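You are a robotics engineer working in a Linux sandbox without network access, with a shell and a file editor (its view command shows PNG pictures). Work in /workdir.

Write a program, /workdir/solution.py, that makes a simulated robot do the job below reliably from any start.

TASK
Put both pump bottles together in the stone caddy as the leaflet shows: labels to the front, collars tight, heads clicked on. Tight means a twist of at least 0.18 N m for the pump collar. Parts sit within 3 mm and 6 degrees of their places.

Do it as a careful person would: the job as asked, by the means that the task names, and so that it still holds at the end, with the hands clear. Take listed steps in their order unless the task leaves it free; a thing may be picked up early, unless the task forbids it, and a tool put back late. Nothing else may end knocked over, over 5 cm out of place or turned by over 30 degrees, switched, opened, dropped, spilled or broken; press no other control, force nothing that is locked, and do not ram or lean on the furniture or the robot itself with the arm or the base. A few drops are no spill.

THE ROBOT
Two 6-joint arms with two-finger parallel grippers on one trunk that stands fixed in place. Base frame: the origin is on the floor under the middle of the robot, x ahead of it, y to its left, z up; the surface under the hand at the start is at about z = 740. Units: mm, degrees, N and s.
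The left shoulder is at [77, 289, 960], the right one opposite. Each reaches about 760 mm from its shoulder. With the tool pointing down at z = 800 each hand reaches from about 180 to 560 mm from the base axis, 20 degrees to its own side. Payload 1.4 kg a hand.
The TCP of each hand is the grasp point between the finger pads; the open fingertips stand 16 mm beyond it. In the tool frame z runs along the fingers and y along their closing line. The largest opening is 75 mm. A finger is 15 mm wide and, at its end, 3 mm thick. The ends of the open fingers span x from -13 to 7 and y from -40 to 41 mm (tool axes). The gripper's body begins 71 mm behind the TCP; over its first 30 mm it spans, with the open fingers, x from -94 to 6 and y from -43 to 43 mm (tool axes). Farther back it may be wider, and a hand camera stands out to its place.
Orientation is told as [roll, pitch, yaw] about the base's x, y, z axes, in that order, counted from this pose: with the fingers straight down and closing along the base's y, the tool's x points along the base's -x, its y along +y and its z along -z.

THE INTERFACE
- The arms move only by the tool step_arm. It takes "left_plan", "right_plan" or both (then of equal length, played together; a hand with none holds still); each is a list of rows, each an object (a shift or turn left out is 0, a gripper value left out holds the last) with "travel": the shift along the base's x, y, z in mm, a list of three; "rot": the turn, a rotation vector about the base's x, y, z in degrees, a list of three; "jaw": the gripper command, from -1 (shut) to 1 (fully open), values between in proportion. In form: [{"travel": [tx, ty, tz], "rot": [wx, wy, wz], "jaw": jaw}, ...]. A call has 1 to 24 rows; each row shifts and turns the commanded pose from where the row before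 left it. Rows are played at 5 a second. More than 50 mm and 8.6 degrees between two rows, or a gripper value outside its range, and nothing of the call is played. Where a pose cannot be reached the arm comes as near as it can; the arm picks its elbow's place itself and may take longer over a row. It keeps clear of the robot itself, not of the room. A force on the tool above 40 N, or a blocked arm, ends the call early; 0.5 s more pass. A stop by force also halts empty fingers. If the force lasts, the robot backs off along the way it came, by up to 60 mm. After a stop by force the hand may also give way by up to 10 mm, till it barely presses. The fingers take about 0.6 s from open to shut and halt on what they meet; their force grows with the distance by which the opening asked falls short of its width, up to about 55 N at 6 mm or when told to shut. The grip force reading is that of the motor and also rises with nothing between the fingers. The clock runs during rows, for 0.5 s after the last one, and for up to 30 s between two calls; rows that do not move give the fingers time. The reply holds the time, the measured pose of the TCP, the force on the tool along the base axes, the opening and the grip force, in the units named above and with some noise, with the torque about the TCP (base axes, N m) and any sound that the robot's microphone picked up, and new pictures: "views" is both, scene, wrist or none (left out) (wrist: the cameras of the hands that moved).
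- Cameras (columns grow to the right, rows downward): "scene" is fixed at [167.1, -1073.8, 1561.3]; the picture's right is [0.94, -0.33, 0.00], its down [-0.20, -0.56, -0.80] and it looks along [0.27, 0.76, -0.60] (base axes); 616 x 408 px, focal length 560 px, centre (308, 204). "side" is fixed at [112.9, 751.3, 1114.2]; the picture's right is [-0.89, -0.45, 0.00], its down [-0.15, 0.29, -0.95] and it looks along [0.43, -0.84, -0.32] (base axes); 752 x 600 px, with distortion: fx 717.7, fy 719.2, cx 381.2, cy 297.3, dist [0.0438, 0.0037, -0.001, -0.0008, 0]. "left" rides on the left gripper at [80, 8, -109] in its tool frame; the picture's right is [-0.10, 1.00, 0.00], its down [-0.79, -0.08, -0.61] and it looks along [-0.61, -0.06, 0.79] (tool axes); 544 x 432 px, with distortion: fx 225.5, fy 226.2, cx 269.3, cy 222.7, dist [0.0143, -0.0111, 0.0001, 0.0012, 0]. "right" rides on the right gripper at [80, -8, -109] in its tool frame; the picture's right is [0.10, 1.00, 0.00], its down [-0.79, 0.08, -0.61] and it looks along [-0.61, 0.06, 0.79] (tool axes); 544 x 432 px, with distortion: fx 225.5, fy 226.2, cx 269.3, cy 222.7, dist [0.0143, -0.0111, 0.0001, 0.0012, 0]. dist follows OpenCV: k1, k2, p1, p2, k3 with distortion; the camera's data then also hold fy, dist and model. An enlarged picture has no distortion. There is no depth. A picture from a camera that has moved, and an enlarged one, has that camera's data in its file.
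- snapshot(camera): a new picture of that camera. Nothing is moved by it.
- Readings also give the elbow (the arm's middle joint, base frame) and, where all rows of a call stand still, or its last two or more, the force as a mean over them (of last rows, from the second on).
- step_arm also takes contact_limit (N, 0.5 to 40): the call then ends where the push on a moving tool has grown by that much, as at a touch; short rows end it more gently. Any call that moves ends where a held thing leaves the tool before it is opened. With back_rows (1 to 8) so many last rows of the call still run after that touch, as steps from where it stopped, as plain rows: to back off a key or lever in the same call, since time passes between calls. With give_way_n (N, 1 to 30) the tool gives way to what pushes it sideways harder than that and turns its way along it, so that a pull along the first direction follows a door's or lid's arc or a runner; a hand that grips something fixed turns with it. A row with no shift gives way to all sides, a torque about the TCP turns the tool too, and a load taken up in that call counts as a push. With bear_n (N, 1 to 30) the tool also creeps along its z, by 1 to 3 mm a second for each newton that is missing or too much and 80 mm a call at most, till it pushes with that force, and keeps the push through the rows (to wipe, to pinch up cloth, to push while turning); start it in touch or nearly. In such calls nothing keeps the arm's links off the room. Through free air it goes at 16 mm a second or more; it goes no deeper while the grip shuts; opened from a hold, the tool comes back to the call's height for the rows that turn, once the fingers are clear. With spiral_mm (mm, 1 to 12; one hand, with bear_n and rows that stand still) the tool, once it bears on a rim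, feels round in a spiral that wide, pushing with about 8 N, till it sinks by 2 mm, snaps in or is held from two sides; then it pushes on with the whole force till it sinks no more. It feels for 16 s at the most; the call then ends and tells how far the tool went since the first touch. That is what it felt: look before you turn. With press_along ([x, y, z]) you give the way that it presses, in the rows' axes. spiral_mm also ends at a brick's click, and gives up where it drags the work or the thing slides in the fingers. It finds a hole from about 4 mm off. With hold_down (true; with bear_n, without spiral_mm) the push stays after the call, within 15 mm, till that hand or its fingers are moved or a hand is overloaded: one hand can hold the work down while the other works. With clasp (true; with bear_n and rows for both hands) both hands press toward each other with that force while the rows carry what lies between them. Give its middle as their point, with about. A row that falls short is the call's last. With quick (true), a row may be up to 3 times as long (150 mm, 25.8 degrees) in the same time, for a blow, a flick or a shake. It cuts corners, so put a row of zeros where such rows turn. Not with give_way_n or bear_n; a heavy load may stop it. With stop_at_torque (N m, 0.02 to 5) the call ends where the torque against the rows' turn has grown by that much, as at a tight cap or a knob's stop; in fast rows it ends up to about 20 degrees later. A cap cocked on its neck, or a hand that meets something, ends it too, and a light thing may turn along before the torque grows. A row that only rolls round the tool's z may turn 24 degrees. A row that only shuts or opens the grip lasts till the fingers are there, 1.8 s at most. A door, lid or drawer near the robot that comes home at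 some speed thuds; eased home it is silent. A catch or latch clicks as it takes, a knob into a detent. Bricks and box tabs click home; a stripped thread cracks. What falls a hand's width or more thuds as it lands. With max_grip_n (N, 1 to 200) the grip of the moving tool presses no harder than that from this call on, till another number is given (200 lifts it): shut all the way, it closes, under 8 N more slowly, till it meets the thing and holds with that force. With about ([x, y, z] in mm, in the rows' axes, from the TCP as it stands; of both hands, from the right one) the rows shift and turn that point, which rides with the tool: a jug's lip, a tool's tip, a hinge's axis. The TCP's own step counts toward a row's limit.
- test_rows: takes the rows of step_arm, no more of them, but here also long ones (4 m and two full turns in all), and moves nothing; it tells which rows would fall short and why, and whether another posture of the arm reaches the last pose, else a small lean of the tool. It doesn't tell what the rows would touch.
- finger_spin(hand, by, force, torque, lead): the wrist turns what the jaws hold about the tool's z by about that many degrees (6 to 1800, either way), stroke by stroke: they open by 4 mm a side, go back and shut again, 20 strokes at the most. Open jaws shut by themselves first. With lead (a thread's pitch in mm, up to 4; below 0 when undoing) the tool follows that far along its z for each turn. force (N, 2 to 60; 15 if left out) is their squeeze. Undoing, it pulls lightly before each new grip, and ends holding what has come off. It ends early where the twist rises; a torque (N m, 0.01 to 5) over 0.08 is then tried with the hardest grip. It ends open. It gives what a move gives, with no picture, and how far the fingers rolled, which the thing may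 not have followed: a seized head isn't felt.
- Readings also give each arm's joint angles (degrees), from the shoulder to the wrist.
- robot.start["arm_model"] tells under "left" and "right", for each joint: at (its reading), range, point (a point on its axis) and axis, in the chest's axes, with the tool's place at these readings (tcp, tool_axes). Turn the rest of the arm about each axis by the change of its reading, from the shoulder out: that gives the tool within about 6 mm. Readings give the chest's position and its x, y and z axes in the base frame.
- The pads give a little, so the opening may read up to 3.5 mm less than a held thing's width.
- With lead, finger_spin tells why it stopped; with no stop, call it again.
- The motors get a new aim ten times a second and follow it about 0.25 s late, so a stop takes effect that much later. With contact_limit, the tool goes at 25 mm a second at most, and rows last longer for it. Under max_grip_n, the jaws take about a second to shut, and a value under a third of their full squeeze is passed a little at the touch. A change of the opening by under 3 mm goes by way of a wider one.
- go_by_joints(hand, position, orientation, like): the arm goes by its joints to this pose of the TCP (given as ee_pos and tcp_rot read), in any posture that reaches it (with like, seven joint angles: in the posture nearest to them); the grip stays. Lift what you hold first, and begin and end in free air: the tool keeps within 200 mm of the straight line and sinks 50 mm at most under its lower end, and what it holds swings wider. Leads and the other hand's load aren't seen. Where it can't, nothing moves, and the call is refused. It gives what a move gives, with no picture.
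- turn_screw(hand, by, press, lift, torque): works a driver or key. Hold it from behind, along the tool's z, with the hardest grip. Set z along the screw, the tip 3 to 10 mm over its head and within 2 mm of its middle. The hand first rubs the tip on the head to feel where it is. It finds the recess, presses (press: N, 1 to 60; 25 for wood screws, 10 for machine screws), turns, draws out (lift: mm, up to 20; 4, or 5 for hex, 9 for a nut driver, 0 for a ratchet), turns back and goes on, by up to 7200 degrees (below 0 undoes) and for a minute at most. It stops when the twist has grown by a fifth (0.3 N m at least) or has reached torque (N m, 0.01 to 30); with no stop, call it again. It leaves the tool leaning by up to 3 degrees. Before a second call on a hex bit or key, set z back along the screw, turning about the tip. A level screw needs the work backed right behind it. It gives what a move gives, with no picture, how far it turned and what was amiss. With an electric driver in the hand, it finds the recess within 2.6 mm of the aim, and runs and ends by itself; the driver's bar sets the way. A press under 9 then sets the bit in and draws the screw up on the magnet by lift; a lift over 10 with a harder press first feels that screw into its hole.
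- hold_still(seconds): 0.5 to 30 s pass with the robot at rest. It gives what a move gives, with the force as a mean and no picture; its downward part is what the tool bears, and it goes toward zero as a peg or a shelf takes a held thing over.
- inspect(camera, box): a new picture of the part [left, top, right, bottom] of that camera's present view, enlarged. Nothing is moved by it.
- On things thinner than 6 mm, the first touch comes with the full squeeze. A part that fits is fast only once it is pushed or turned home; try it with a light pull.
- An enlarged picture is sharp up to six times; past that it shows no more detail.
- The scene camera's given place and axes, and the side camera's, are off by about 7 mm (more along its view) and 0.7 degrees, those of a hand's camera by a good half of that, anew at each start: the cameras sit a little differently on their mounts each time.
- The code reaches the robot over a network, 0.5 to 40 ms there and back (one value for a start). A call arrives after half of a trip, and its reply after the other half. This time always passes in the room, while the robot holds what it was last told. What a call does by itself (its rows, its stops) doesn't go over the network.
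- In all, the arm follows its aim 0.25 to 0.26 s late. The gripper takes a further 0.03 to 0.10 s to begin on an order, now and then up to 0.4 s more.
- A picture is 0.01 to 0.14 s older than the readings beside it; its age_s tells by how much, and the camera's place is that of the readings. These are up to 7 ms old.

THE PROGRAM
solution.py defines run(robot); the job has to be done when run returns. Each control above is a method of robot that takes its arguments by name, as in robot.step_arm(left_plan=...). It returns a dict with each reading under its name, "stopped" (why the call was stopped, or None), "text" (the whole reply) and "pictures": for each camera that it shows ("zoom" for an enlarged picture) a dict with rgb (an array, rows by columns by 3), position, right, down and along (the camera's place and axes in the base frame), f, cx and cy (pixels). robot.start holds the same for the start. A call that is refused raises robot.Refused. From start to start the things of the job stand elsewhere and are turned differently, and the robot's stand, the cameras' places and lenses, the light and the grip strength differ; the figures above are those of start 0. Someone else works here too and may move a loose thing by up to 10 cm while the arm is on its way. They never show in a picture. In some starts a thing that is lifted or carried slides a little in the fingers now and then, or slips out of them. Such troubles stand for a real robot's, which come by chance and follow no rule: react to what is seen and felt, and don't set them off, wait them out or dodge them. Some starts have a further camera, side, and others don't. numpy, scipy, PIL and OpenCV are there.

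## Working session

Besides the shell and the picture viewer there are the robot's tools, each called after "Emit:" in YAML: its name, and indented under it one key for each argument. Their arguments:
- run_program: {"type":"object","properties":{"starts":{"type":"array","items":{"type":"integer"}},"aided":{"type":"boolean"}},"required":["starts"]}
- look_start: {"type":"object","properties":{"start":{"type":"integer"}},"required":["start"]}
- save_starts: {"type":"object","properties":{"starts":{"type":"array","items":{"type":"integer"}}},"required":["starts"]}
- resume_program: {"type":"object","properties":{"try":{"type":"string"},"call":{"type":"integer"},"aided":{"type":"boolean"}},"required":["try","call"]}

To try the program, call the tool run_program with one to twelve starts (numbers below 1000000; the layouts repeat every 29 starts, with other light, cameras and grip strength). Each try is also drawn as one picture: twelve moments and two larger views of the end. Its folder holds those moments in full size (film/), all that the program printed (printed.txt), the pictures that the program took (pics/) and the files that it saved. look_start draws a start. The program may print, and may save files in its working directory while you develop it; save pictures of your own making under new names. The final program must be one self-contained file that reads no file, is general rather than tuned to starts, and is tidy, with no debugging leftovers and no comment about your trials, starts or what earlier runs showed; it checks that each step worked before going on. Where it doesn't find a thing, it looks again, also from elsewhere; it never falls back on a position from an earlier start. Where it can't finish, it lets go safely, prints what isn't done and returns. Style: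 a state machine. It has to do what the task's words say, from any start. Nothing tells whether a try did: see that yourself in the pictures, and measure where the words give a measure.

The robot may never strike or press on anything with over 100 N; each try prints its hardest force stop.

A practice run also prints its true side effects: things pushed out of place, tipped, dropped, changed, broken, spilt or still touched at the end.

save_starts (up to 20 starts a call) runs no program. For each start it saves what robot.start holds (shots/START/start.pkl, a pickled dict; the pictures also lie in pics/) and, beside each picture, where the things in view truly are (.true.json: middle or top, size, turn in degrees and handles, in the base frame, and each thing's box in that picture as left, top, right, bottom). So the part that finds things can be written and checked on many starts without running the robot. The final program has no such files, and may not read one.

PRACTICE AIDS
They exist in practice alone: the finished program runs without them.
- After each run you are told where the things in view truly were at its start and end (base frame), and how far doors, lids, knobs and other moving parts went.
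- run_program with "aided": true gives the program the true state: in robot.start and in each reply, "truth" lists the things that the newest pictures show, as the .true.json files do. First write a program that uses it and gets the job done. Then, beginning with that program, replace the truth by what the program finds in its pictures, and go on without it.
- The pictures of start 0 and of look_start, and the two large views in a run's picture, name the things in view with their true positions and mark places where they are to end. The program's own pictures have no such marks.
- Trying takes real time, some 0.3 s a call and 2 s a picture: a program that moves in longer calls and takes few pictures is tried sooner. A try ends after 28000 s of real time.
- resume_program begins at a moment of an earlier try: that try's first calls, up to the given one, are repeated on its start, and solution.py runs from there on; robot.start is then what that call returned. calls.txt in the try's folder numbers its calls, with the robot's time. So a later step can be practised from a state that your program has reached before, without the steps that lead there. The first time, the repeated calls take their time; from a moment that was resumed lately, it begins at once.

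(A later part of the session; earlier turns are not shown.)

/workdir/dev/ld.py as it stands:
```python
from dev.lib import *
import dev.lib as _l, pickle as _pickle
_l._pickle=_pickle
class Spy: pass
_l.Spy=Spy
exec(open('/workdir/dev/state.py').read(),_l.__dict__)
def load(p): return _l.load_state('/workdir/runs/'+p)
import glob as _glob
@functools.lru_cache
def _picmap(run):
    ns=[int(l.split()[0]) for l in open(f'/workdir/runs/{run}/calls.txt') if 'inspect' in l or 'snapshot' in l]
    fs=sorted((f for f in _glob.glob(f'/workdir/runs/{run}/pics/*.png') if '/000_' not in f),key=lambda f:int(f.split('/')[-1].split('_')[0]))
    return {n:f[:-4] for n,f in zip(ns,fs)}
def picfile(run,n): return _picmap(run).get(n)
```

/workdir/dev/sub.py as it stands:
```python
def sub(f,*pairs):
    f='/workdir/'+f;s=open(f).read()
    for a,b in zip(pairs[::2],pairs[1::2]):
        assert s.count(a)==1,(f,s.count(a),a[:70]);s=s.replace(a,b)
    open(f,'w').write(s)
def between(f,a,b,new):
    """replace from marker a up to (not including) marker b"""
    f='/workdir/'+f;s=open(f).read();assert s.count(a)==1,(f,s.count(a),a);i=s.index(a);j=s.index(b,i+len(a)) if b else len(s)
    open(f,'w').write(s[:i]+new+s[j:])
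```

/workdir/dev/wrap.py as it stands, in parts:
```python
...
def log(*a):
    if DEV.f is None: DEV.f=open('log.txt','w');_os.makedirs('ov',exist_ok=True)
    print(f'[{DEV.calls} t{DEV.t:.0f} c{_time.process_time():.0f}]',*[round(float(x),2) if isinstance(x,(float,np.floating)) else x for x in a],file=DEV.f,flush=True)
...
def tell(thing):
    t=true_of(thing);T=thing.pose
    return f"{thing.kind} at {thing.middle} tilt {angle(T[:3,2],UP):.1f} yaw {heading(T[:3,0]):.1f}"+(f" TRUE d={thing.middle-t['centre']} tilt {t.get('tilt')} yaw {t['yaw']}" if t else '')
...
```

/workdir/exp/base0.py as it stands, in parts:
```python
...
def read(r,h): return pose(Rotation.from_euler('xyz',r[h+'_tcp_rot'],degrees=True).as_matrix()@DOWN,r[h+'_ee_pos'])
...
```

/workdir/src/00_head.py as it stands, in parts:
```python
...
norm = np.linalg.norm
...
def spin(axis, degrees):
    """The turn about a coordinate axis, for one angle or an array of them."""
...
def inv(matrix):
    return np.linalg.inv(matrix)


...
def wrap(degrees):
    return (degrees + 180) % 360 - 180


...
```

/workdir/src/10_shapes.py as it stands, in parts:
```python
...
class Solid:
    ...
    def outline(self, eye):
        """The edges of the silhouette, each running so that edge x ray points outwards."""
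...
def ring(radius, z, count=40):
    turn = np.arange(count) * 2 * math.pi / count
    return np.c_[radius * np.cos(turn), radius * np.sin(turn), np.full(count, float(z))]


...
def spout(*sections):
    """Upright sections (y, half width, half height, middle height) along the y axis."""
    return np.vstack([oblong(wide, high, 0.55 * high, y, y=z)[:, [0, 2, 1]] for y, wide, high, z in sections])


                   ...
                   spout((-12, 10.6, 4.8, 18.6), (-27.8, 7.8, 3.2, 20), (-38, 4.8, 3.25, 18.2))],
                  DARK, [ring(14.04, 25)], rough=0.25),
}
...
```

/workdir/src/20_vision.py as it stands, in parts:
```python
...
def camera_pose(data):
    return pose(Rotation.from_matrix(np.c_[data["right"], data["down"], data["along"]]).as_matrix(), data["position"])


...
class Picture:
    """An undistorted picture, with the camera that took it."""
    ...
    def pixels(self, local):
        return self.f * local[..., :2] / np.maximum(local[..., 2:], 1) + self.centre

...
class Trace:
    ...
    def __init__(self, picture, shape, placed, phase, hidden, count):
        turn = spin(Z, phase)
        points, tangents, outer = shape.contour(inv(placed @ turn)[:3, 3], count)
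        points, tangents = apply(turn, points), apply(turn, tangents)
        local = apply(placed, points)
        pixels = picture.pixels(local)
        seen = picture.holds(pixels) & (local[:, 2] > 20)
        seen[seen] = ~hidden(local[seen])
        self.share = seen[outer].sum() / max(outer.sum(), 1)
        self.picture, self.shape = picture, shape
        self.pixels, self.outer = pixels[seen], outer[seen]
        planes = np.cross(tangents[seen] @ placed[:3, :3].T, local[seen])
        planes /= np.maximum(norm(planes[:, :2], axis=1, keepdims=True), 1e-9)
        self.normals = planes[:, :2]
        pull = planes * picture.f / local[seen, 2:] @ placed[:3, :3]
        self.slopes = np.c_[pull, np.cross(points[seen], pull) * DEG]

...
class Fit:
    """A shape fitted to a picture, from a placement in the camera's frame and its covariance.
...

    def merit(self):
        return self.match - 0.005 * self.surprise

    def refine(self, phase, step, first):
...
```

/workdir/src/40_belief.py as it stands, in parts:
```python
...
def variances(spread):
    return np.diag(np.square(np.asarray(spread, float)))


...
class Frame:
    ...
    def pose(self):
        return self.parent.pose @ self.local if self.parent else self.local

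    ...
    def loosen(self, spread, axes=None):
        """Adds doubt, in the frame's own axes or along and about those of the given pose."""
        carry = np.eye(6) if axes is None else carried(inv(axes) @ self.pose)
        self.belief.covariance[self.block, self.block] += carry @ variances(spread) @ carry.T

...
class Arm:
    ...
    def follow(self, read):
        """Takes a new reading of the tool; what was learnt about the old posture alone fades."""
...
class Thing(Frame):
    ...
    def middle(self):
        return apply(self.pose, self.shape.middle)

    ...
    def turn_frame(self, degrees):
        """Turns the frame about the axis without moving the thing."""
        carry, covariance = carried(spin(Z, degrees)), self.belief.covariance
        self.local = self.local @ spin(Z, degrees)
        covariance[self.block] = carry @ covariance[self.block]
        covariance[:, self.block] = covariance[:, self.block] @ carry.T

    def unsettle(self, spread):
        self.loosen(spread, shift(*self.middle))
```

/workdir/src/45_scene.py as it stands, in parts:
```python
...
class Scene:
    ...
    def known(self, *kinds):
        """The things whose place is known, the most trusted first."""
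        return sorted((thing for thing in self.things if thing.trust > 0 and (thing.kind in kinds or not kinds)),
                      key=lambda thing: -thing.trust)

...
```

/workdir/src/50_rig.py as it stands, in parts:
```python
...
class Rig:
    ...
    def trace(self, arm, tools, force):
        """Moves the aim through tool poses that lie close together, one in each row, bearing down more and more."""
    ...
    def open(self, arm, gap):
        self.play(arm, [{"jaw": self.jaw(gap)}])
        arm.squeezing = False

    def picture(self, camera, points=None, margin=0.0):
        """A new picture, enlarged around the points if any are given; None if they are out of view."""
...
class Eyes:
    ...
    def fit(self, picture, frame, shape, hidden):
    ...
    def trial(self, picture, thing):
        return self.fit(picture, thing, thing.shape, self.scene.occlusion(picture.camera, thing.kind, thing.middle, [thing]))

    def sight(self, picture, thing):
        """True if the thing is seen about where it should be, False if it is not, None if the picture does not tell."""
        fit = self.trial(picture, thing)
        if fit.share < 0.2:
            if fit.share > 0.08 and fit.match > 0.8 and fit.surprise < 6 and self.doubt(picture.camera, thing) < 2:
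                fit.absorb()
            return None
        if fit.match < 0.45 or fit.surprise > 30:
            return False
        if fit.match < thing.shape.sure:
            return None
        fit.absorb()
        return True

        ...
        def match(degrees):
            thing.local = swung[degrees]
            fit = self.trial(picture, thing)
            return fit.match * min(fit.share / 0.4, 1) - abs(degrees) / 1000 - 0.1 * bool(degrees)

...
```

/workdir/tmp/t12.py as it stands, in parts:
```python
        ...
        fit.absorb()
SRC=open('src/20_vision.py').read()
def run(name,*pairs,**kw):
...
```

```bash
cd /workdir; export OMP_NUM_THREADS=1 OPENBLAS_NUM_THREADS=1; cat >> dev/ld.py <<'E'
def picof(job,run,n,cam=None):
    import json
    f=picfile(run,n);d=json.load(open(f+'.json'));d['rgb']=cv2.imread(f+'.png')[...,::-1]
    if cam is None:
        line=[l for l in open(f'/workdir/runs/{run}/calls.txt') if int(l.split()[0])==n][0]
        cam=[c for c in [a.camera for a in job.scene.arms]+job.scene.fixed_cameras if c.name in line][0]
    for a in job.scene.arms:
        if cam is a.camera: a.follow(camera_pose(d)@inv(a.mount))
    return Picture(cam,d)
def drawfit(fit):
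    im=fit.picture.rgb[...,::-1].copy();t=fit.trace
    for p,o,f in zip(t.pixels,t.outer,fit.found): cv2.circle(im,tuple(int(v) for v in np.round(p)),1,(0,255,0) if f and o else (255,255,0) if f else (0,0,255) if o else (255,0,255),-1)
    return im
E
sed -n 559,563p runs/029_start20/calls.txt | cut -c1-200
cat > tmp/s.py <<'E'
from dev.ld import *
import time
run='029_start20'
ims=[]
for st,n,gap in (('557_choose',559,48),('563_grasp',562,48),('589_choose',591,48),('589_choose',594,48)):
    job=load(f'{run}/st/{st}.pkl')
    p=picof(job,run,n);job.scene.arms[1].gap=gap
    h=min(job.scene.known('head'),key=lambda t:norm(t.middle[:2]-job.scene.arms[1].tool.pose[:2,3]))
    l=h.local;h.unsettle((1.5,1.5,0,0,0,1.5))
    o=[]
    for d in range(-30,31,3):
        h.local=l@spin(Z,d);t=time.time();f=job.eyes.trial(p,h);o.append(f'{d}:{f.match:.2f}/{f.step[5]:.1f}')
        if d in(0,-18): ims.append(drawfit(f))
    print(n,time.time()-t,*o)
cv2.imwrite('tmp/a.png',np.vstack([np.hstack(ims[0::2]),np.hstack(ims[1::2])])[::1,::1])
E
python -m tmp.s
```

```text
559 705.6 s inspect
560 706.6 s step_arm
561 707.8 s step_arm
562 707.8 s inspect
563 708.6 s step_armTraceback (most recent call last):
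  File "<frozen runpy>", line 203, in _run_module_as_main
  File "<frozen runpy>", line 88, in _run_code
  File "/workdir/tmp/s.py", line 7, in <module>
    p=picof(job,run,n);job.scene.arms[1].gap=gap
  File "/workdir/dev/ld.py", line 20, in picof
    cam=[c for c in [a.camera for a in job.scene.arms]+job.scene.fixed_cameras if c.name in line][0]
        ~~~~~~~~~~~~~~~~~~~~~~~~~~~~~~~~~~~~~~~~~~~~~~~~~~~~~~~~~~~~~~~~~~~~~~~~~~~~~~~~~~~~~~~~~^^^
IndexError: list index out of range
```

View /workdir/tmp/a.png

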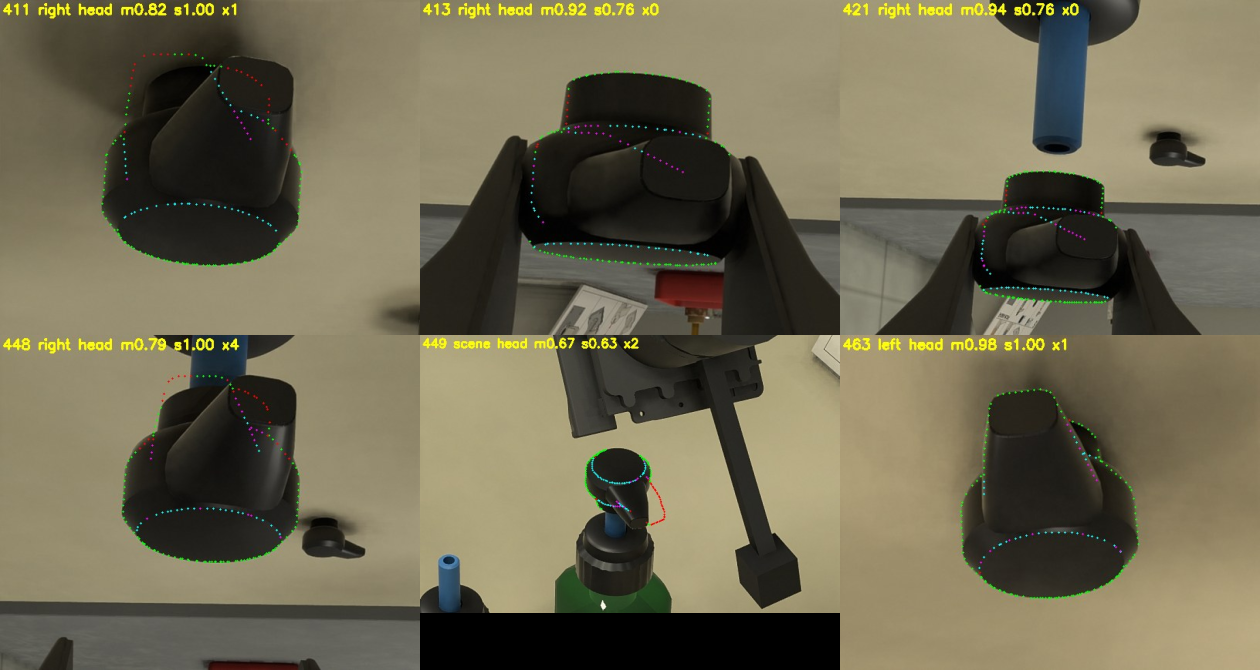

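```bash
cd /workdir; export OMP_NUM_THREADS=1 OPENBLAS_NUM_THREADS=1; cat > tmp/e.py <<'E'
from dev.sub import *
sub('src/50_rig.py','''    def sight(self, picture, thing):
        """True if the thing is seen about where it should be, False if it is not, None if the picture does not tell."""
        fit = self.trial(picture, thing)
''','''    def find_spout(self, picture, head, fit):
        """The round body of a head fits at any turn, so the head is turned to where its spout fits clearly better."""
        best = fit.spun()
        if best.match < max(fit.match + 0.05, 0.88):
            return fit
        head.turn_frame(best.phase + best.step[5])
        head.loosen((0, 0, 0, 0, 0, 5))
        return self.trial(picture, head)

    def sight(self, picture, thing):
        """True if the thing is seen about where it should be, False if it is not, None if the picture does not tell."""
        fit = self.trial(picture, thing)
        if thing.kind == "head" and fit.share > 0.5 and 0.4 < fit.match < 0.93:
            fit = self.find_spout(picture, thing, fit)
''')
sub('src/20_vision.py','''    def merit(self):
''','''    def spun(self):
        """The best fit at any turn about the shape's axis that leaves as much of it in view."""
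        loose = copy.copy(self)
        loose.spread = self.spread + variances((0, 0, 0, 0, 0, 5))
        fits = [copy.copy(loose).refine(phase, self.step, 3 * self.scale) for phase in range(0, 360, 10)]
        return max([self] + [fit for fit in fits if fit.share > self.share - 0.1], key=Fit.merit)

    def merit(self):
''')
sub('src/10_shapes.py','''DARK, [ring(14.04, 25)], rough=0.25)''','''DARK, [ring(14.04, 25), spout((-38, 4.8, 3.25, 18.2))], rough=0.25)''')
E
python -m tmp.e
python - <<'E'
s=open('/workdir/dev/ld.py').read()
a=s.index("        line=[l");b=s.index("    for a in job.scene.arms:\n        if cam is a.camera")
s=s[:a]+"""        cams=job.scene.fixed_cameras;cam=min(cams,key=lambda c:norm(c.pose[:3,3]-d['position']))
        if norm(cam.pose[:3,3]-d['position'])>80:
            import re
            nm=[m.group(1) for l in open(f'/workdir/runs/{run}/log.txt') for m in [re.match(r'\\[(?:%d|%d|%d) .* fit \\d+ (left|right) '%(n,n+1,n+2),l)] if m][0]
            cam=[a.camera for a in job.scene.arms if a.name==nm][0]
"""+s[b:]
open('/workdir/dev/ld.py','w').write(s)
E
cat > tmp/s.py <<'E'
from dev.ld import *
import time,glob,re,sys,os
ims=[]
for d in sorted(glob.glob('runs/029_start*'))+sorted(glob.glob('runs/026_start*')):
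    run=d.split('/')[1]
    if not os.path.isdir(d): continue
    L=open(d+'/log.txt').read()
    calls=sorted({int(n) for n in re.findall(r'\[(\d+) .* fit \d+ \w+ head',L)})
    o=[]
    for f in sorted(glob.glob(d+'/st/*'),key=lambda f:int(f.split('/')[-1].split('_')[0])):
        n=int(f.split('/')[-1].split('_')[0])
        if not any(n-2<=c<=n for c in calls) or n<150: continue
        for c in range(n-2,n+1):
            if not picfile(run,c): continue
            try: job=load(f[5:]);p=picof(job,run,c)
            except Exception as e: continue
            hs=job.scene.known('head')
            if not hs: continue
            h=min(hs,key=lambda t:norm(t.middle[:2]-job.arm.tool.pose[:2,3]))
            h.unsettle((.7,.7,.7,0,0,1.5));fit=job.eyes.trial(p,h)
            if fit.share<0.5 or fit.match<.4: continue
            t=time.time();b=fit.spun();t=time.time()-t
            turn=wrap(b.phase+b.step[5]-fit.step[5])
            flag=b.match>=max(fit.match+.05,.88) and fit.match<.93
            o.append(f'{c}{p.camera.name[:2]} {fit.match:.2f}'+(f'>{b.match:.2f}@{turn:.0f}' if abs(turn)>3 else '')+'!'*int(flag))
            if flag: ims.append(cv2.resize(drawfit(b),(400,320)))
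    print(run,f'{t:.1f}s',*o,sep='; ')
ims+=[ims[0]*0]*(-len(ims)%4)
cv2.imwrite('tmp/a.png',np.vstack([np.hstack(ims[i:i+4]) for i in range(0,len(ims),4)]))
E
time python -m tmp.s
```

```text
029_start14; 0.8s; 496le 0.97; 510le 0.99; 516ri 0.99; 521ri 0.99; 523ri 0.90; 547ri 0.92; 549si 0.88; 554ri 0.97>0.98@6; 568ri 0.96; 573ri 0.98; 580ri 0.93; 598ri 0.99; 599sc 0.98; 600si 0.90
029_start20; 0.9s; 562ri 0.91>0.96@-17; 566ri 0.93>0.95@-170; 568ri 0.96>0.97@-180; 587ri 0.76>0.96@-15!; 588sc 0.64>0.99@-15!; 594ri 0.81>0.99@-14!; 597ri 0.73>0.98@-15!; 602ri 0.88>0.99@-15!; 603sc 0.67; 604si 0.89>0.93@-14; 610le 0.96>0.97@-9; 623le 0.99; 629ri 0.99; 633ri 0.99; 635ri 1.00; 657ri 0.98; 658sc 1.00; 659si 0.88>0.92@7
029_start21; 0.9s; 516le 0.98; 529le 0.98; 535ri 0.98; 539ri 0.99; 541ri 0.98; 565ri 1.00; 566sc 0.97; 567si 0.88; 572ri 0.95; 577ri 0.84>0.96@42!; 579ri 0.83>0.90@-180!; 598ri 0.94; 599sc 0.95
029_start22; 1.1s; 466le 0.98; 470le 0.97; 472le 0.97; 491le 0.98; 492sc 0.99; 493si 0.97; 498le 0.99; 502le 0.98; 504le 0.97; 523le 0.99; 524sc 0.99; 525si 1.00>1.00@-80
029_start23; 1.1s; 493le 0.96; 498le 0.94>0.96@-18; 500le 0.97; 524le 0.95; 526si 0.95; 531le 0.90>0.94@169; 545le 0.97; 550le 0.97; 554le 0.89; 556le 0.89; 574le 0.98; 575sc 0.98; 576si 0.90
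029_start24; 1.0s; 527ri 0.96; 532ri 0.93>0.94@-98; 534ri 0.91>0.91@-149; 554ri 0.96; 555sc 0.99; 556si 0.91; 562le 0.99; 566le 0.99; 568le 0.96; 586le 0.98; 587sc 0.99; 588si 0.92
029_start25; 1.0s
029_start26; 1.1s; 473le 0.97; 477le 0.92; 479le 0.88>0.90@-8; 497le 0.94; 498sc 0.99; 499si 0.90; 504le 0.98; 508le 0.99; 510le 0.99; 532le 0.99; 533sc 0.97; 534si 0.94>0.94@58
029_start27; 0.8s; 588le 0.97; 600le 0.99; 606ri 0.99; 610ri 0.95; 612ri 0.91; 634ri 0.96; 636si 0.90; 642le 0.99; 646le 0.97; 648le 0.94; 669le 0.97; 670sc 0.98; 671si 0.91>0.93@-95
029_start28; 1.0s; 499ri 0.93; 504ri 0.88>0.98@120!; 506ri 0.91>0.98@20!; 528ri 0.94; 529sc 0.99>0.99@-20; 535ri 0.98; 538ri 0.98; 543ri 0.99; 544sc 0.99; 551le 0.92>0.95@180; 555le 0.93>0.96@149; 557le 0.93>0.95@-11; 577le 0.97; 578sc 1.00; 579si 0.92
026_start14; 1.0s
026_start15; 0.9s; 596ri 1.00; 601ri 0.96; 603ri 0.96; 625ri 0.97; 626sc 0.99; 627si 0.95; 633le 0.91>0.93@-12; 637le 0.92>0.94@123; 639le 0.97; 660le 0.96; 662si 0.94>0.98@-5; 668ri 0.96; 672ri 0.97; 677ri 0.98; 679si 0.97
026_start18; 1.1s; 645le 0.96>0.97@-10; 649le 0.91>0.96@170; 651le 0.94>0.96@169; 672le 0.89; 673sc 0.96; 674si 0.93; 679le 0.95; 684le 0.91>0.94@-18; 686le 0.94>0.97@160; 707le 0.95; 708sc 0.98; 709si 0.94
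026_start19; 1.1s; 523ri 0.93; 528ri 0.87>0.97@-179!; 530ri 0.88>0.97@-160!; 553ri 0.93; 554sc 1.00; 555si 0.96; 560ri 0.97; 564ri 0.94; 566ri 0.92>0.93@-160; 587ri 0.96; 588sc 0.97; 589si 0.93
026_start6; 0.9s; 614le 0.96; 619le 0.95; 621le 0.96; 641le 1.00; 642sc 0.98; 643si 0.87; 648le 0.96>0.97@-9; 652le 0.98; 654le 0.91>0.96@-10!; 673le 0.98; 674sc 0.98; 675si 0.87
026_start8; 1.0s; 558ri 0.91>0.93@8; 562ri 0.90>0.91@179; 564ri 0.90>0.93@-169; 585ri 0.92; 586sc 0.98; 587si 0.88; 593le 0.98; 598le 0.98; 600le 0.97; 620le 0.95; 622si 0.89
real	3m3.230s
user	3m1.371s
sys	0m0.353s
```

View /workdir/tmp/a.png

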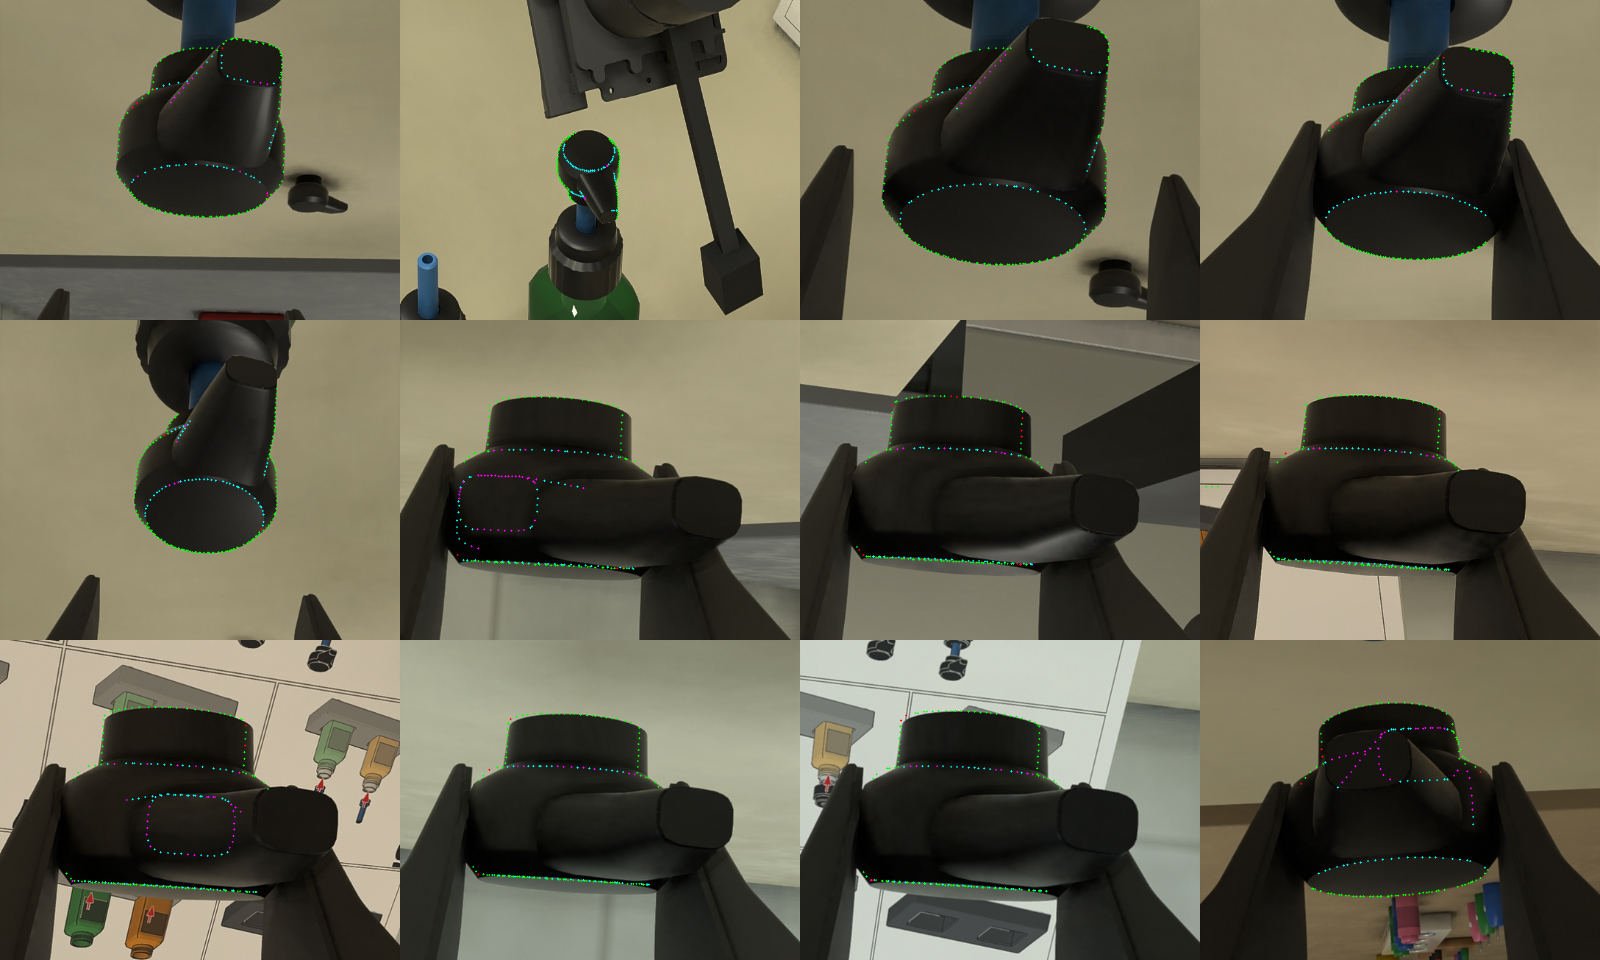

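```bash
cd /workdir; export OMP_NUM_THREADS=1 OPENBLAS_NUM_THREADS=1; cat > tmp/e.py <<'E'
from dev.sub import *
between('src/50_rig.py','    def find_spout(','    def sight(','''    def find_spout(self, picture, head, fit):
        """The round body of a head fits at any turn, so the head is turned to where its spout is clearly seen."""
        best = max(fit.spun(), key=Fit.spout)
        if best.spout() < max(fit.spout(), 0) + 0.08 or best.match < max(fit.match, 0.8):
            return fit
        head.turn_frame(best.phase + best.step[5])
        head.loosen((0, 0, 0, 0, 0, 5))
        return self.trial(picture, head)

''')
sub('src/50_rig.py','fit.share > 0.5 and 0.4 < fit.match < 0.93:','fit.share > 0.5 and fit.match > 0.4 and fit.spout() < 0.12:')
between('src/20_vision.py','    def spun(','    def merit(','''    def spun(self):
        """The fits that are reached from this one after all turns about the shape's axis."""
        loose = copy.copy(self)
        loose.spread = self.spread + variances((0, 0, 0, 0, 0, 5))
        return [copy.copy(loose).refine(phase, self.step, 3 * self.scale) for phase in range(0, 360, 10)]

    def spout(self):
        """The points of a head's spout that were found less those that were not, as a part of its outline."""
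        jutting = self.trace.outer & (self.trace.radii > 19)
        return self.match and (2 * self.found[jutting].sum() - jutting.sum()) / self.trace.outer.sum()

''')
sub('src/20_vision.py','self.pixels, self.outer = pixels[seen], outer[seen]','self.pixels, self.outer, self.radii = pixels[seen], outer[seen], norm(points[seen, :2], axis=1)')
sub('tmp/s.py','b=fit.spun()','b=max(fit.spun(),key=Fit.spout) if fit.spout()<.12 else fit','flag=b.match>=max(fit.match+.05,.88) and fit.match<.93','flag=b.match>=max(fit.match,.8) and b.spout()>=max(fit.spout(),0)+.08',
"o.append(f'{c}{p.camera.name[:2]} {fit.match:.2f}'+(f'>{b.match:.2f}@{turn:.0f}'","o.append(f'{p.camera.name[:2]} {fit.spout()*100:.0f}'+(f'>{b.spout()*100:.0f}@{turn:.0f}'")
E
python -m tmp.e; sed -n '/def between/,/^$/p' dev/sub.py; time python -m tmp.s
```

```text
def between(f,a,b,new):
    """replace from marker a up to (not including) marker b"""
    f='/workdir/'+f;s=open(f).read();assert s.count(a)==1,(f,s.count(a),a);i=s.index(a);j=s.index(b,i+len(a)) if b else len(s)
    open(f,'w').write(s[:i]+new+s[j:])
029_start14; 0.0s; le 3>7@180; le 28; ri 18; ri 23; ri 22; ri 27; si 15; ri 0>8@6; ri 25; ri 23; ri 18; ri 31; sc 30; si 18
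029_start20; 0.8s; ri 5>10@-17; ri 10; ri 12; ri 4>27@-15!; sc -30>23@-15!; ri -2>18@-14!; ri -7>29@-15!; ri -3>13@-15!; sc -30>22@-15!; si -1; le 3>9@-9; le 26; ri 33; ri 40; ri 41; ri 7; sc 26; si 0>4@-12
029_start21; 0.0s; le 17; le 33; ri 32; ri 41; ri 39; ri 7; sc 33; si 17; ri 20; ri 5; ri 7; ri 31; sc 36
029_start22; 0.0s; le 27; le 31; le 31; le 32; sc 9; si 30; le 34; le 38; le 37; le 11; sc 35; si 32
029_start23; 0.0s; le 22; le 0; le 0>4@-110; le 27; si 28; le 2; le 18; le 22; le 15; le 17; le 10; sc 49; si 33
029_start24; 0.0s; ri 18; ri 17; ri 15; ri 28; sc 16; si 24; le 25; le 21; le 20; le 24; sc 27; si 27
029_start25; 0.0s
029_start26; 1.0s; le 23; le 16; le 14; le 5; sc 20; si 28; le 30; le 41; le 41; le 6; sc 18; si 0>11@40
029_start27; 0.0s; le -1>8@-7; le 31; ri 18; ri 24; ri 24; ri 28; si 26; le 19; le 26; le 26; le 29; sc 45; si 25
029_start28; 0.0s; ri 18; ri 4>4@100; ri 4; ri 28; sc 3>12@69; ri 11>12@141; ri 16; ri 5; sc 2>11@72; le -1>5@-21; le 0; le 0>3@-140; le 23; sc 38; si 19
026_start14; 0.0s
026_start15; 0.0s; ri 27; ri 18; ri 18; ri 32; sc 35; si 29; le 10>17@-12; le 19; le 19; le 32; si 24; ri 16; ri 23; ri 10; si 31
026_start18; 0.0s; le 1>8@180; le 3>12@-160!; le 3>12@169!; le 13; sc 17; si 30; le 14; le 4; le 4; le 30; sc 40; si 31
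026_start19; 0.0s; ri 15; ri 1; ri 3; ri 27; sc 37; si 30; ri 18; ri 22; ri 22; ri 31; sc 42; si 20
026_start6; 0.0s; le 24; le 11; le 11; le 29; sc 39; si 21; le 5>8@-9; le 6>10@-9; le 2>12@-10!; le 13; sc 33; si 20
026_start8; 0.0s; ri 5>7@-180; ri 7>7@-169; ri 10; ri 17; sc 12; si 14; le 26; le 34; le 34; le 6; si 15
real	1m0.481s
user	1m0.136s
sys	0m0.178s
```

View /workdir/tmp/a.png

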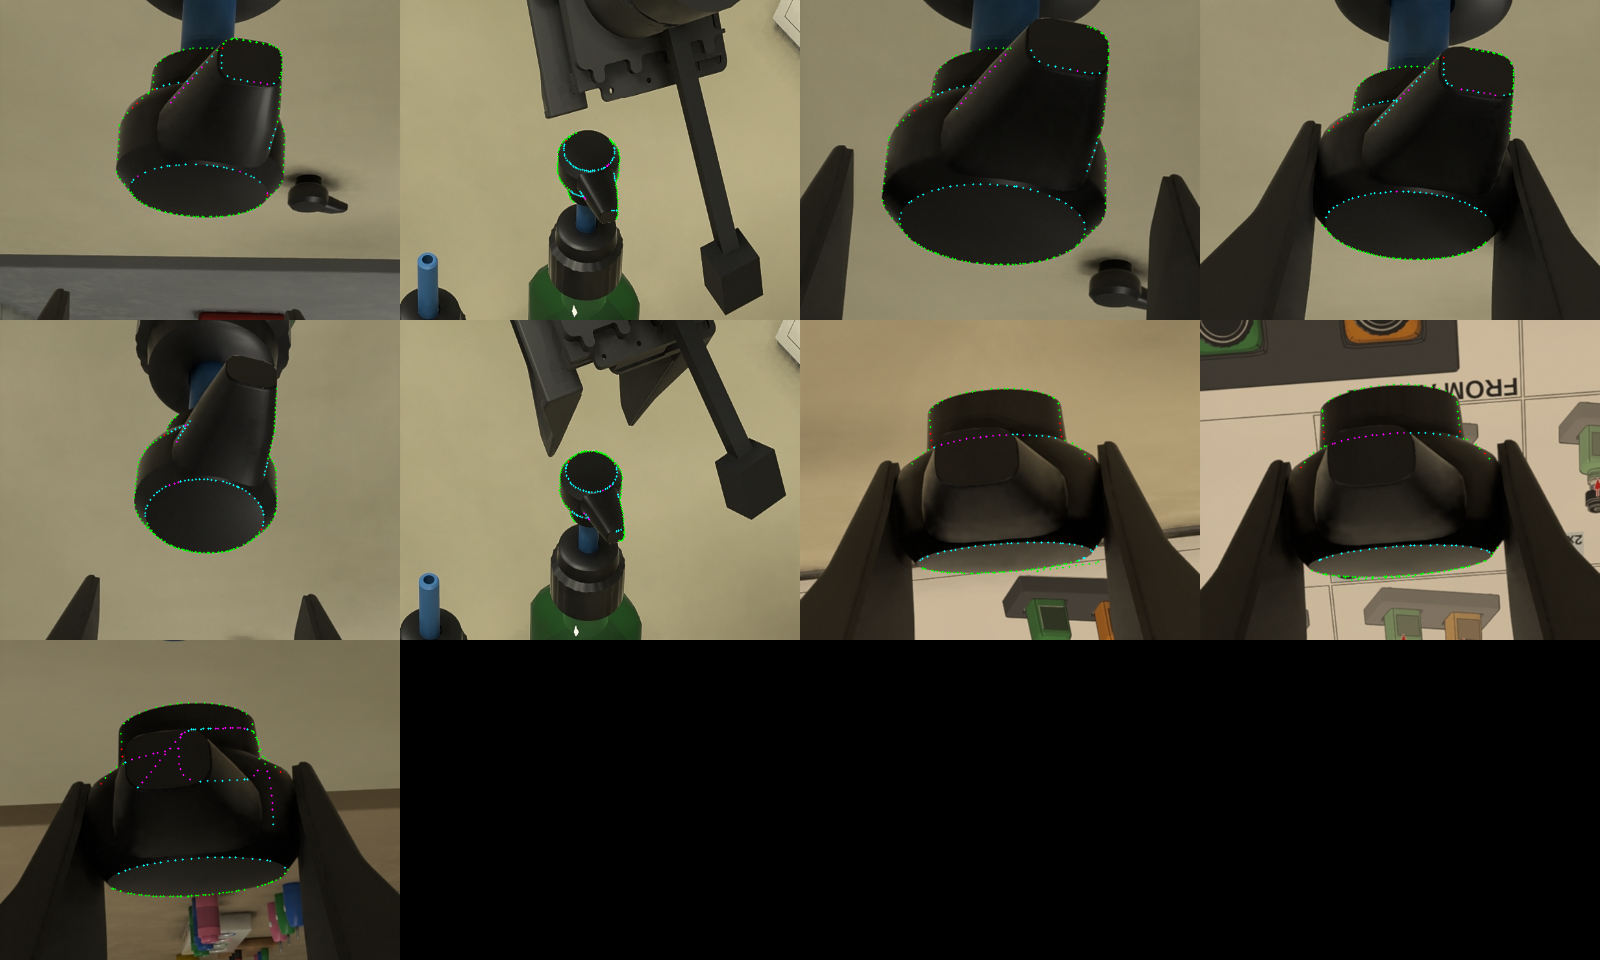

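```bash
cd /workdir; export OMP_NUM_THREADS=1 OPENBLAS_NUM_THREADS=1; cat > tmp/e.py <<'E'
from dev.sub import *
sub('src/50_rig.py','best.match < max(fit.match, 0.8):','best.match < max(fit.match + 0.06, 0.8):',
'''        if thing.kind == "head" and fit.share > 0.5 and fit.match > 0.4 and fit.spout() < 0.12:
''','''        if thing.kind == "head" and not any(thing is arm.held for arm in self.scene.arms):
''','''        best = max(fit.spun(), key=Fit.spout)
''','''        if fit.share < 0.5 or not 0.4 < fit.match < 0.93 or fit.spout() > 0.12:
            return fit
        best = max(fit.spun(), key=Fit.spout)
''')
E
python -m tmp.e; cat src/30_arm.py; W=170 dev/R 029_start25 300 345 'MOVE|SETBACK|==|fit' | head -40
```

```text
# ---------------------------------------------------------------------------- kinematics

HANDS = ("left", "right")
SIDE = {"left": 1, "right": -1}
SHOULDER = {"left": np.array([60.0, 300.0, 960.0]), "right": np.array([60.0, -300.0, 960.0])}
UPPER_ARM, FOREARM, WRIST, SHOULDER_OFFSET, FOREARM_BEND = 264.0, 252.24, 74.0, 20.0, 13.76
WRIST_TO_TCP = np.array([44.0, 0.0, 166.3])
LOWEST = np.array([-148.0, -88.0, 20.0, -88.0, -88.0, -118.0])
HIGHEST = np.array([148.0, 118.0, 175.0, 88.0, 88.0, 118.0])
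WRIST_STOP = 90.0
STIFFNESS = np.array([300.0, 300, 300, 20, 20, 20])  # N m per radian
TOOL_DOWN = spin(Y, 180)


def links(joints):
    """The poses of upper arm, forearm, wrist and tool, seen from the shoulder, for one posture or many."""
    upper = spin(Z, joints[..., 0]) @ shift(x=SHOULDER_OFFSET) @ spin(Y, joints[..., 1])
    forearm = upper @ shift(z=UPPER_ARM) @ spin(Y, joints[..., 2] - FOREARM_BEND)
    wrist = forearm @ shift(z=FOREARM) @ spin(Y, joints[..., 3] + FOREARM_BEND)
    tool = wrist @ shift(z=WRIST) @ spin(X, joints[..., 4]) @ spin(Z, joints[..., 5]) @ shift(*WRIST_TO_TCP)
    return upper, forearm, wrist, tool


def forward(joints):
    return links(joints)[-1]


def inverse(tools):
    """Joint angles for tool poses seen from the shoulder. Beyond reach the elbow comes out under its range."""
    turn = tools[..., :3, :3]
    wrist = tools[..., :3, 3] - turn @ WRIST_TO_TCP
    bearing = np.arctan2(wrist[..., 1], wrist[..., 0])
    cos, sin = np.cos(bearing)[..., None], np.sin(bearing)[..., None]
    outward, across = cos * turn[..., 0, :] + sin * turn[..., 1, :], cos * turn[..., 1, :] - sin * turn[..., 0, :]
    pitch = np.arctan2(outward[..., 2], turn[..., 2, 2]) % (2 * math.pi)
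    out = np.hypot(wrist[..., 0], wrist[..., 1]) - SHOULDER_OFFSET - WRIST * np.sin(pitch)
    high = wrist[..., 2] - WRIST * np.cos(pitch)
    stretch = (out ** 2 + high ** 2 - UPPER_ARM ** 2 - FOREARM ** 2) / (2 * UPPER_ARM * FOREARM)
    bend = np.arccos(np.clip(stretch, -1, 1))
    upper = np.arctan2(out, high) - np.arctan2(FOREARM * np.sin(bend), UPPER_ARM + FOREARM * np.cos(bend))
    elbow = bend + FOREARM_BEND * DEG - np.maximum(stretch - 1, 0)
    sideways, roll = -np.arcsin(np.clip(across[..., 2], -1, 1)), np.arctan2(across[..., 0], across[..., 1])
    return np.degrees(np.stack([bearing, upper, elbow, pitch - upper - elbow, sideways, roll], -1))


def yielding(joints, force, point):
    """How far the soft joints give way to an upward force at a point seen from the shoulder."""
    steps = forward(joints + 0.01 * np.eye(6)) @ inv(forward(joints))
    levers = (apply(steps, [point])[:, 0, 2] - point[2]) / (10 * DEG)
    return np.degrees(force * levers / STIFFNESS)


# Sections of a finger: z, x of its sloping edge, thickness. Its straight edge is at FINGER_FRONT.
FINGER = np.array([[16, -6, 2.5], [-12, -31, 6.5], [-27, -45, 13], [-40, -60, 19], [-51, -94, 24], [-68, -94, 24]])
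FINGER_FRONT = 6.0
PAD = np.array([-1.5, 0.0, 8.0])
FULL_GAP = 75.0
TIP_BALLS = 16
LINK_BALLS = [np.array([(0, 0, z, 48.0) for z in np.linspace(0, UPPER_ARM, 6)]),
              np.array([(0, 0, z, 45.0) for z in np.linspace(50, FOREARM, 5)]),
              np.array([(50, 0, 0, 45.0), (50, 0, WRIST, 45.0)])]


@functools.lru_cache
def hand_balls(gap):
    """Balls (x, y, z, radius) in the tool frame that fill the fingers, the gripper and its camera.

    They are the more generous the farther they lie from the pads, where the pose is known best.
    The first TIP_BALLS of them are the fingertips.
    """
    balls = []
    for z in (14.5, 9, 3, -4, -12, -22, -33, -45, -58):
        back, thick = (np.interp(-z, -FINGER[:, 0], FINGER[:, k]) for k in (1, 2))
        count = 2 + int((FINGER_FRONT - back - thick) / max(14, 1.3 * thick))
        for x in np.linspace(back + thick / 2, FINGER_FRONT - thick / 2, count):
            balls += [(x, side * (gap + thick) / 2, z, thick / 2) for side in (-1, 1)]
    balls += [(-88, side * (gap / 2 + y), -58, 8) for side in (-1, 1) for y in (5, 19)]
    balls += [(x, y, -78, 15) for x in (-84, -58, -31, -5) for y in (-32, -11, 11, 32)]
    balls += [(-44, 0, z, 30) for z in (-105, -135, -165)] + [(-83, 0, -98, 18)]
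    balls += [(x, 0, -120, 12) for x in (0, 20, 40, 60)]
    balls += [(88 + x, y, z - 120, 7.5) for x, z in ((8, 1), (-1, 8), (-8, -1), (1, -8)) for y in (-13, 0, 13)]
    balls = np.array(balls, float)
    balls[:, 3] += 0.025 * norm(balls[:, [0, 2]] - PAD[[0, 2]], axis=1)
    return balls


def aloft(tools, height):
    """Tool poses drawn back upwards, as steeply as open fingers can slide off what is between them."""
    closing, raised = tools[..., :3, Y], np.array(tools)
    raised[..., :3, 3] += height * unit(UP - closing * closing[..., 2:])
    return raised


def place_balls(poses, balls):
    places = apply(poses, balls[:, :3])
    return np.concatenate([places, np.broadcast_to(balls[:, 3:], places.shape[:-1] + (1,))], -1)


[301 t349 c76] == choose
[301 t349 c76] == search
[305 t356 c77] == choose
[305 t356 c77] == search
[305 t356 c77] == peer
[305 t356 c77] == choose
[305 t356 c78] == search
[310 t362 c78] == choose
[310 t362 c79] == search
[314 t368 c79] == choose
[314 t368 c80] == search
[318 t373 c81] == choose
[318 t373 c81] == search
[323 t379 c82] == choose
[323 t379 c82] == search
[323 t379 c82] == peer
[323 t379 c82] == choose
[323 t379 c83] == search
[325 t385 c83] == choose
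[325 t385 c83] == search
[328 t387 c85] fit 206 right spring m0.76 s1.00 x2 step [-1.8 -0.4 2.7 0.1 -0.1 -0. ] scale 5.1
[328 t387 c85] == choose
[328 t387 c85] MOVE spring amber right hold 1 cost 2.25 final True lean 30.0 from [ 651. -345. 753.] to [ 489. -203.] pick [-4. 67. 50. 33. -1. -7.]
[328 t387 c85] == approach
[329 t392 c85] SETBACK approach the spring is not where it was
[329 t392 c85] == recover
[333 t396 c86] fit 207 scene caddy m0.98 s0.76 x0 step [ 0.1 0.2 -0.5 0. -0.1 -0.1] scale 2.5
[334 t396 c86] fit 208 side caddy m1.00 s0.40 x0 step [ 0.4 -0.1 -0. -0. -0.1 -0.2] scale 3.9
[336 t396 c87] fit 209 side spring m0.85 s1.00 x1 step [-1.1 0.2 0.6 -0.2 -0.4 -4.2] scale 6.0
[338 t396 c87] fit 210 scene collar m1.00 s0.52 x0 step [-1.4 0.4 1.2 0.1 -0. -0.1] scale 2.3
[339 t396 c87] fit 211 scene spring m0.76 s0.76 x0 step [-1.8 1.2 1.8 0. -0.1 -0.6] scale 2.7
[341 t396 c87] == choose
[341 t396 c88] MOVE spring amber right hold 3 cost 5.65 final True lean 38.83 from [ 637. -423. 753.] to [ 488. -203.] pick [-21. 71. 49. 31. -26. 23.]
[341 t396 c88] == approach
[342 t401 c88] SETBACK approach the spring is not where it was
[342 t401 c88] == recover
```

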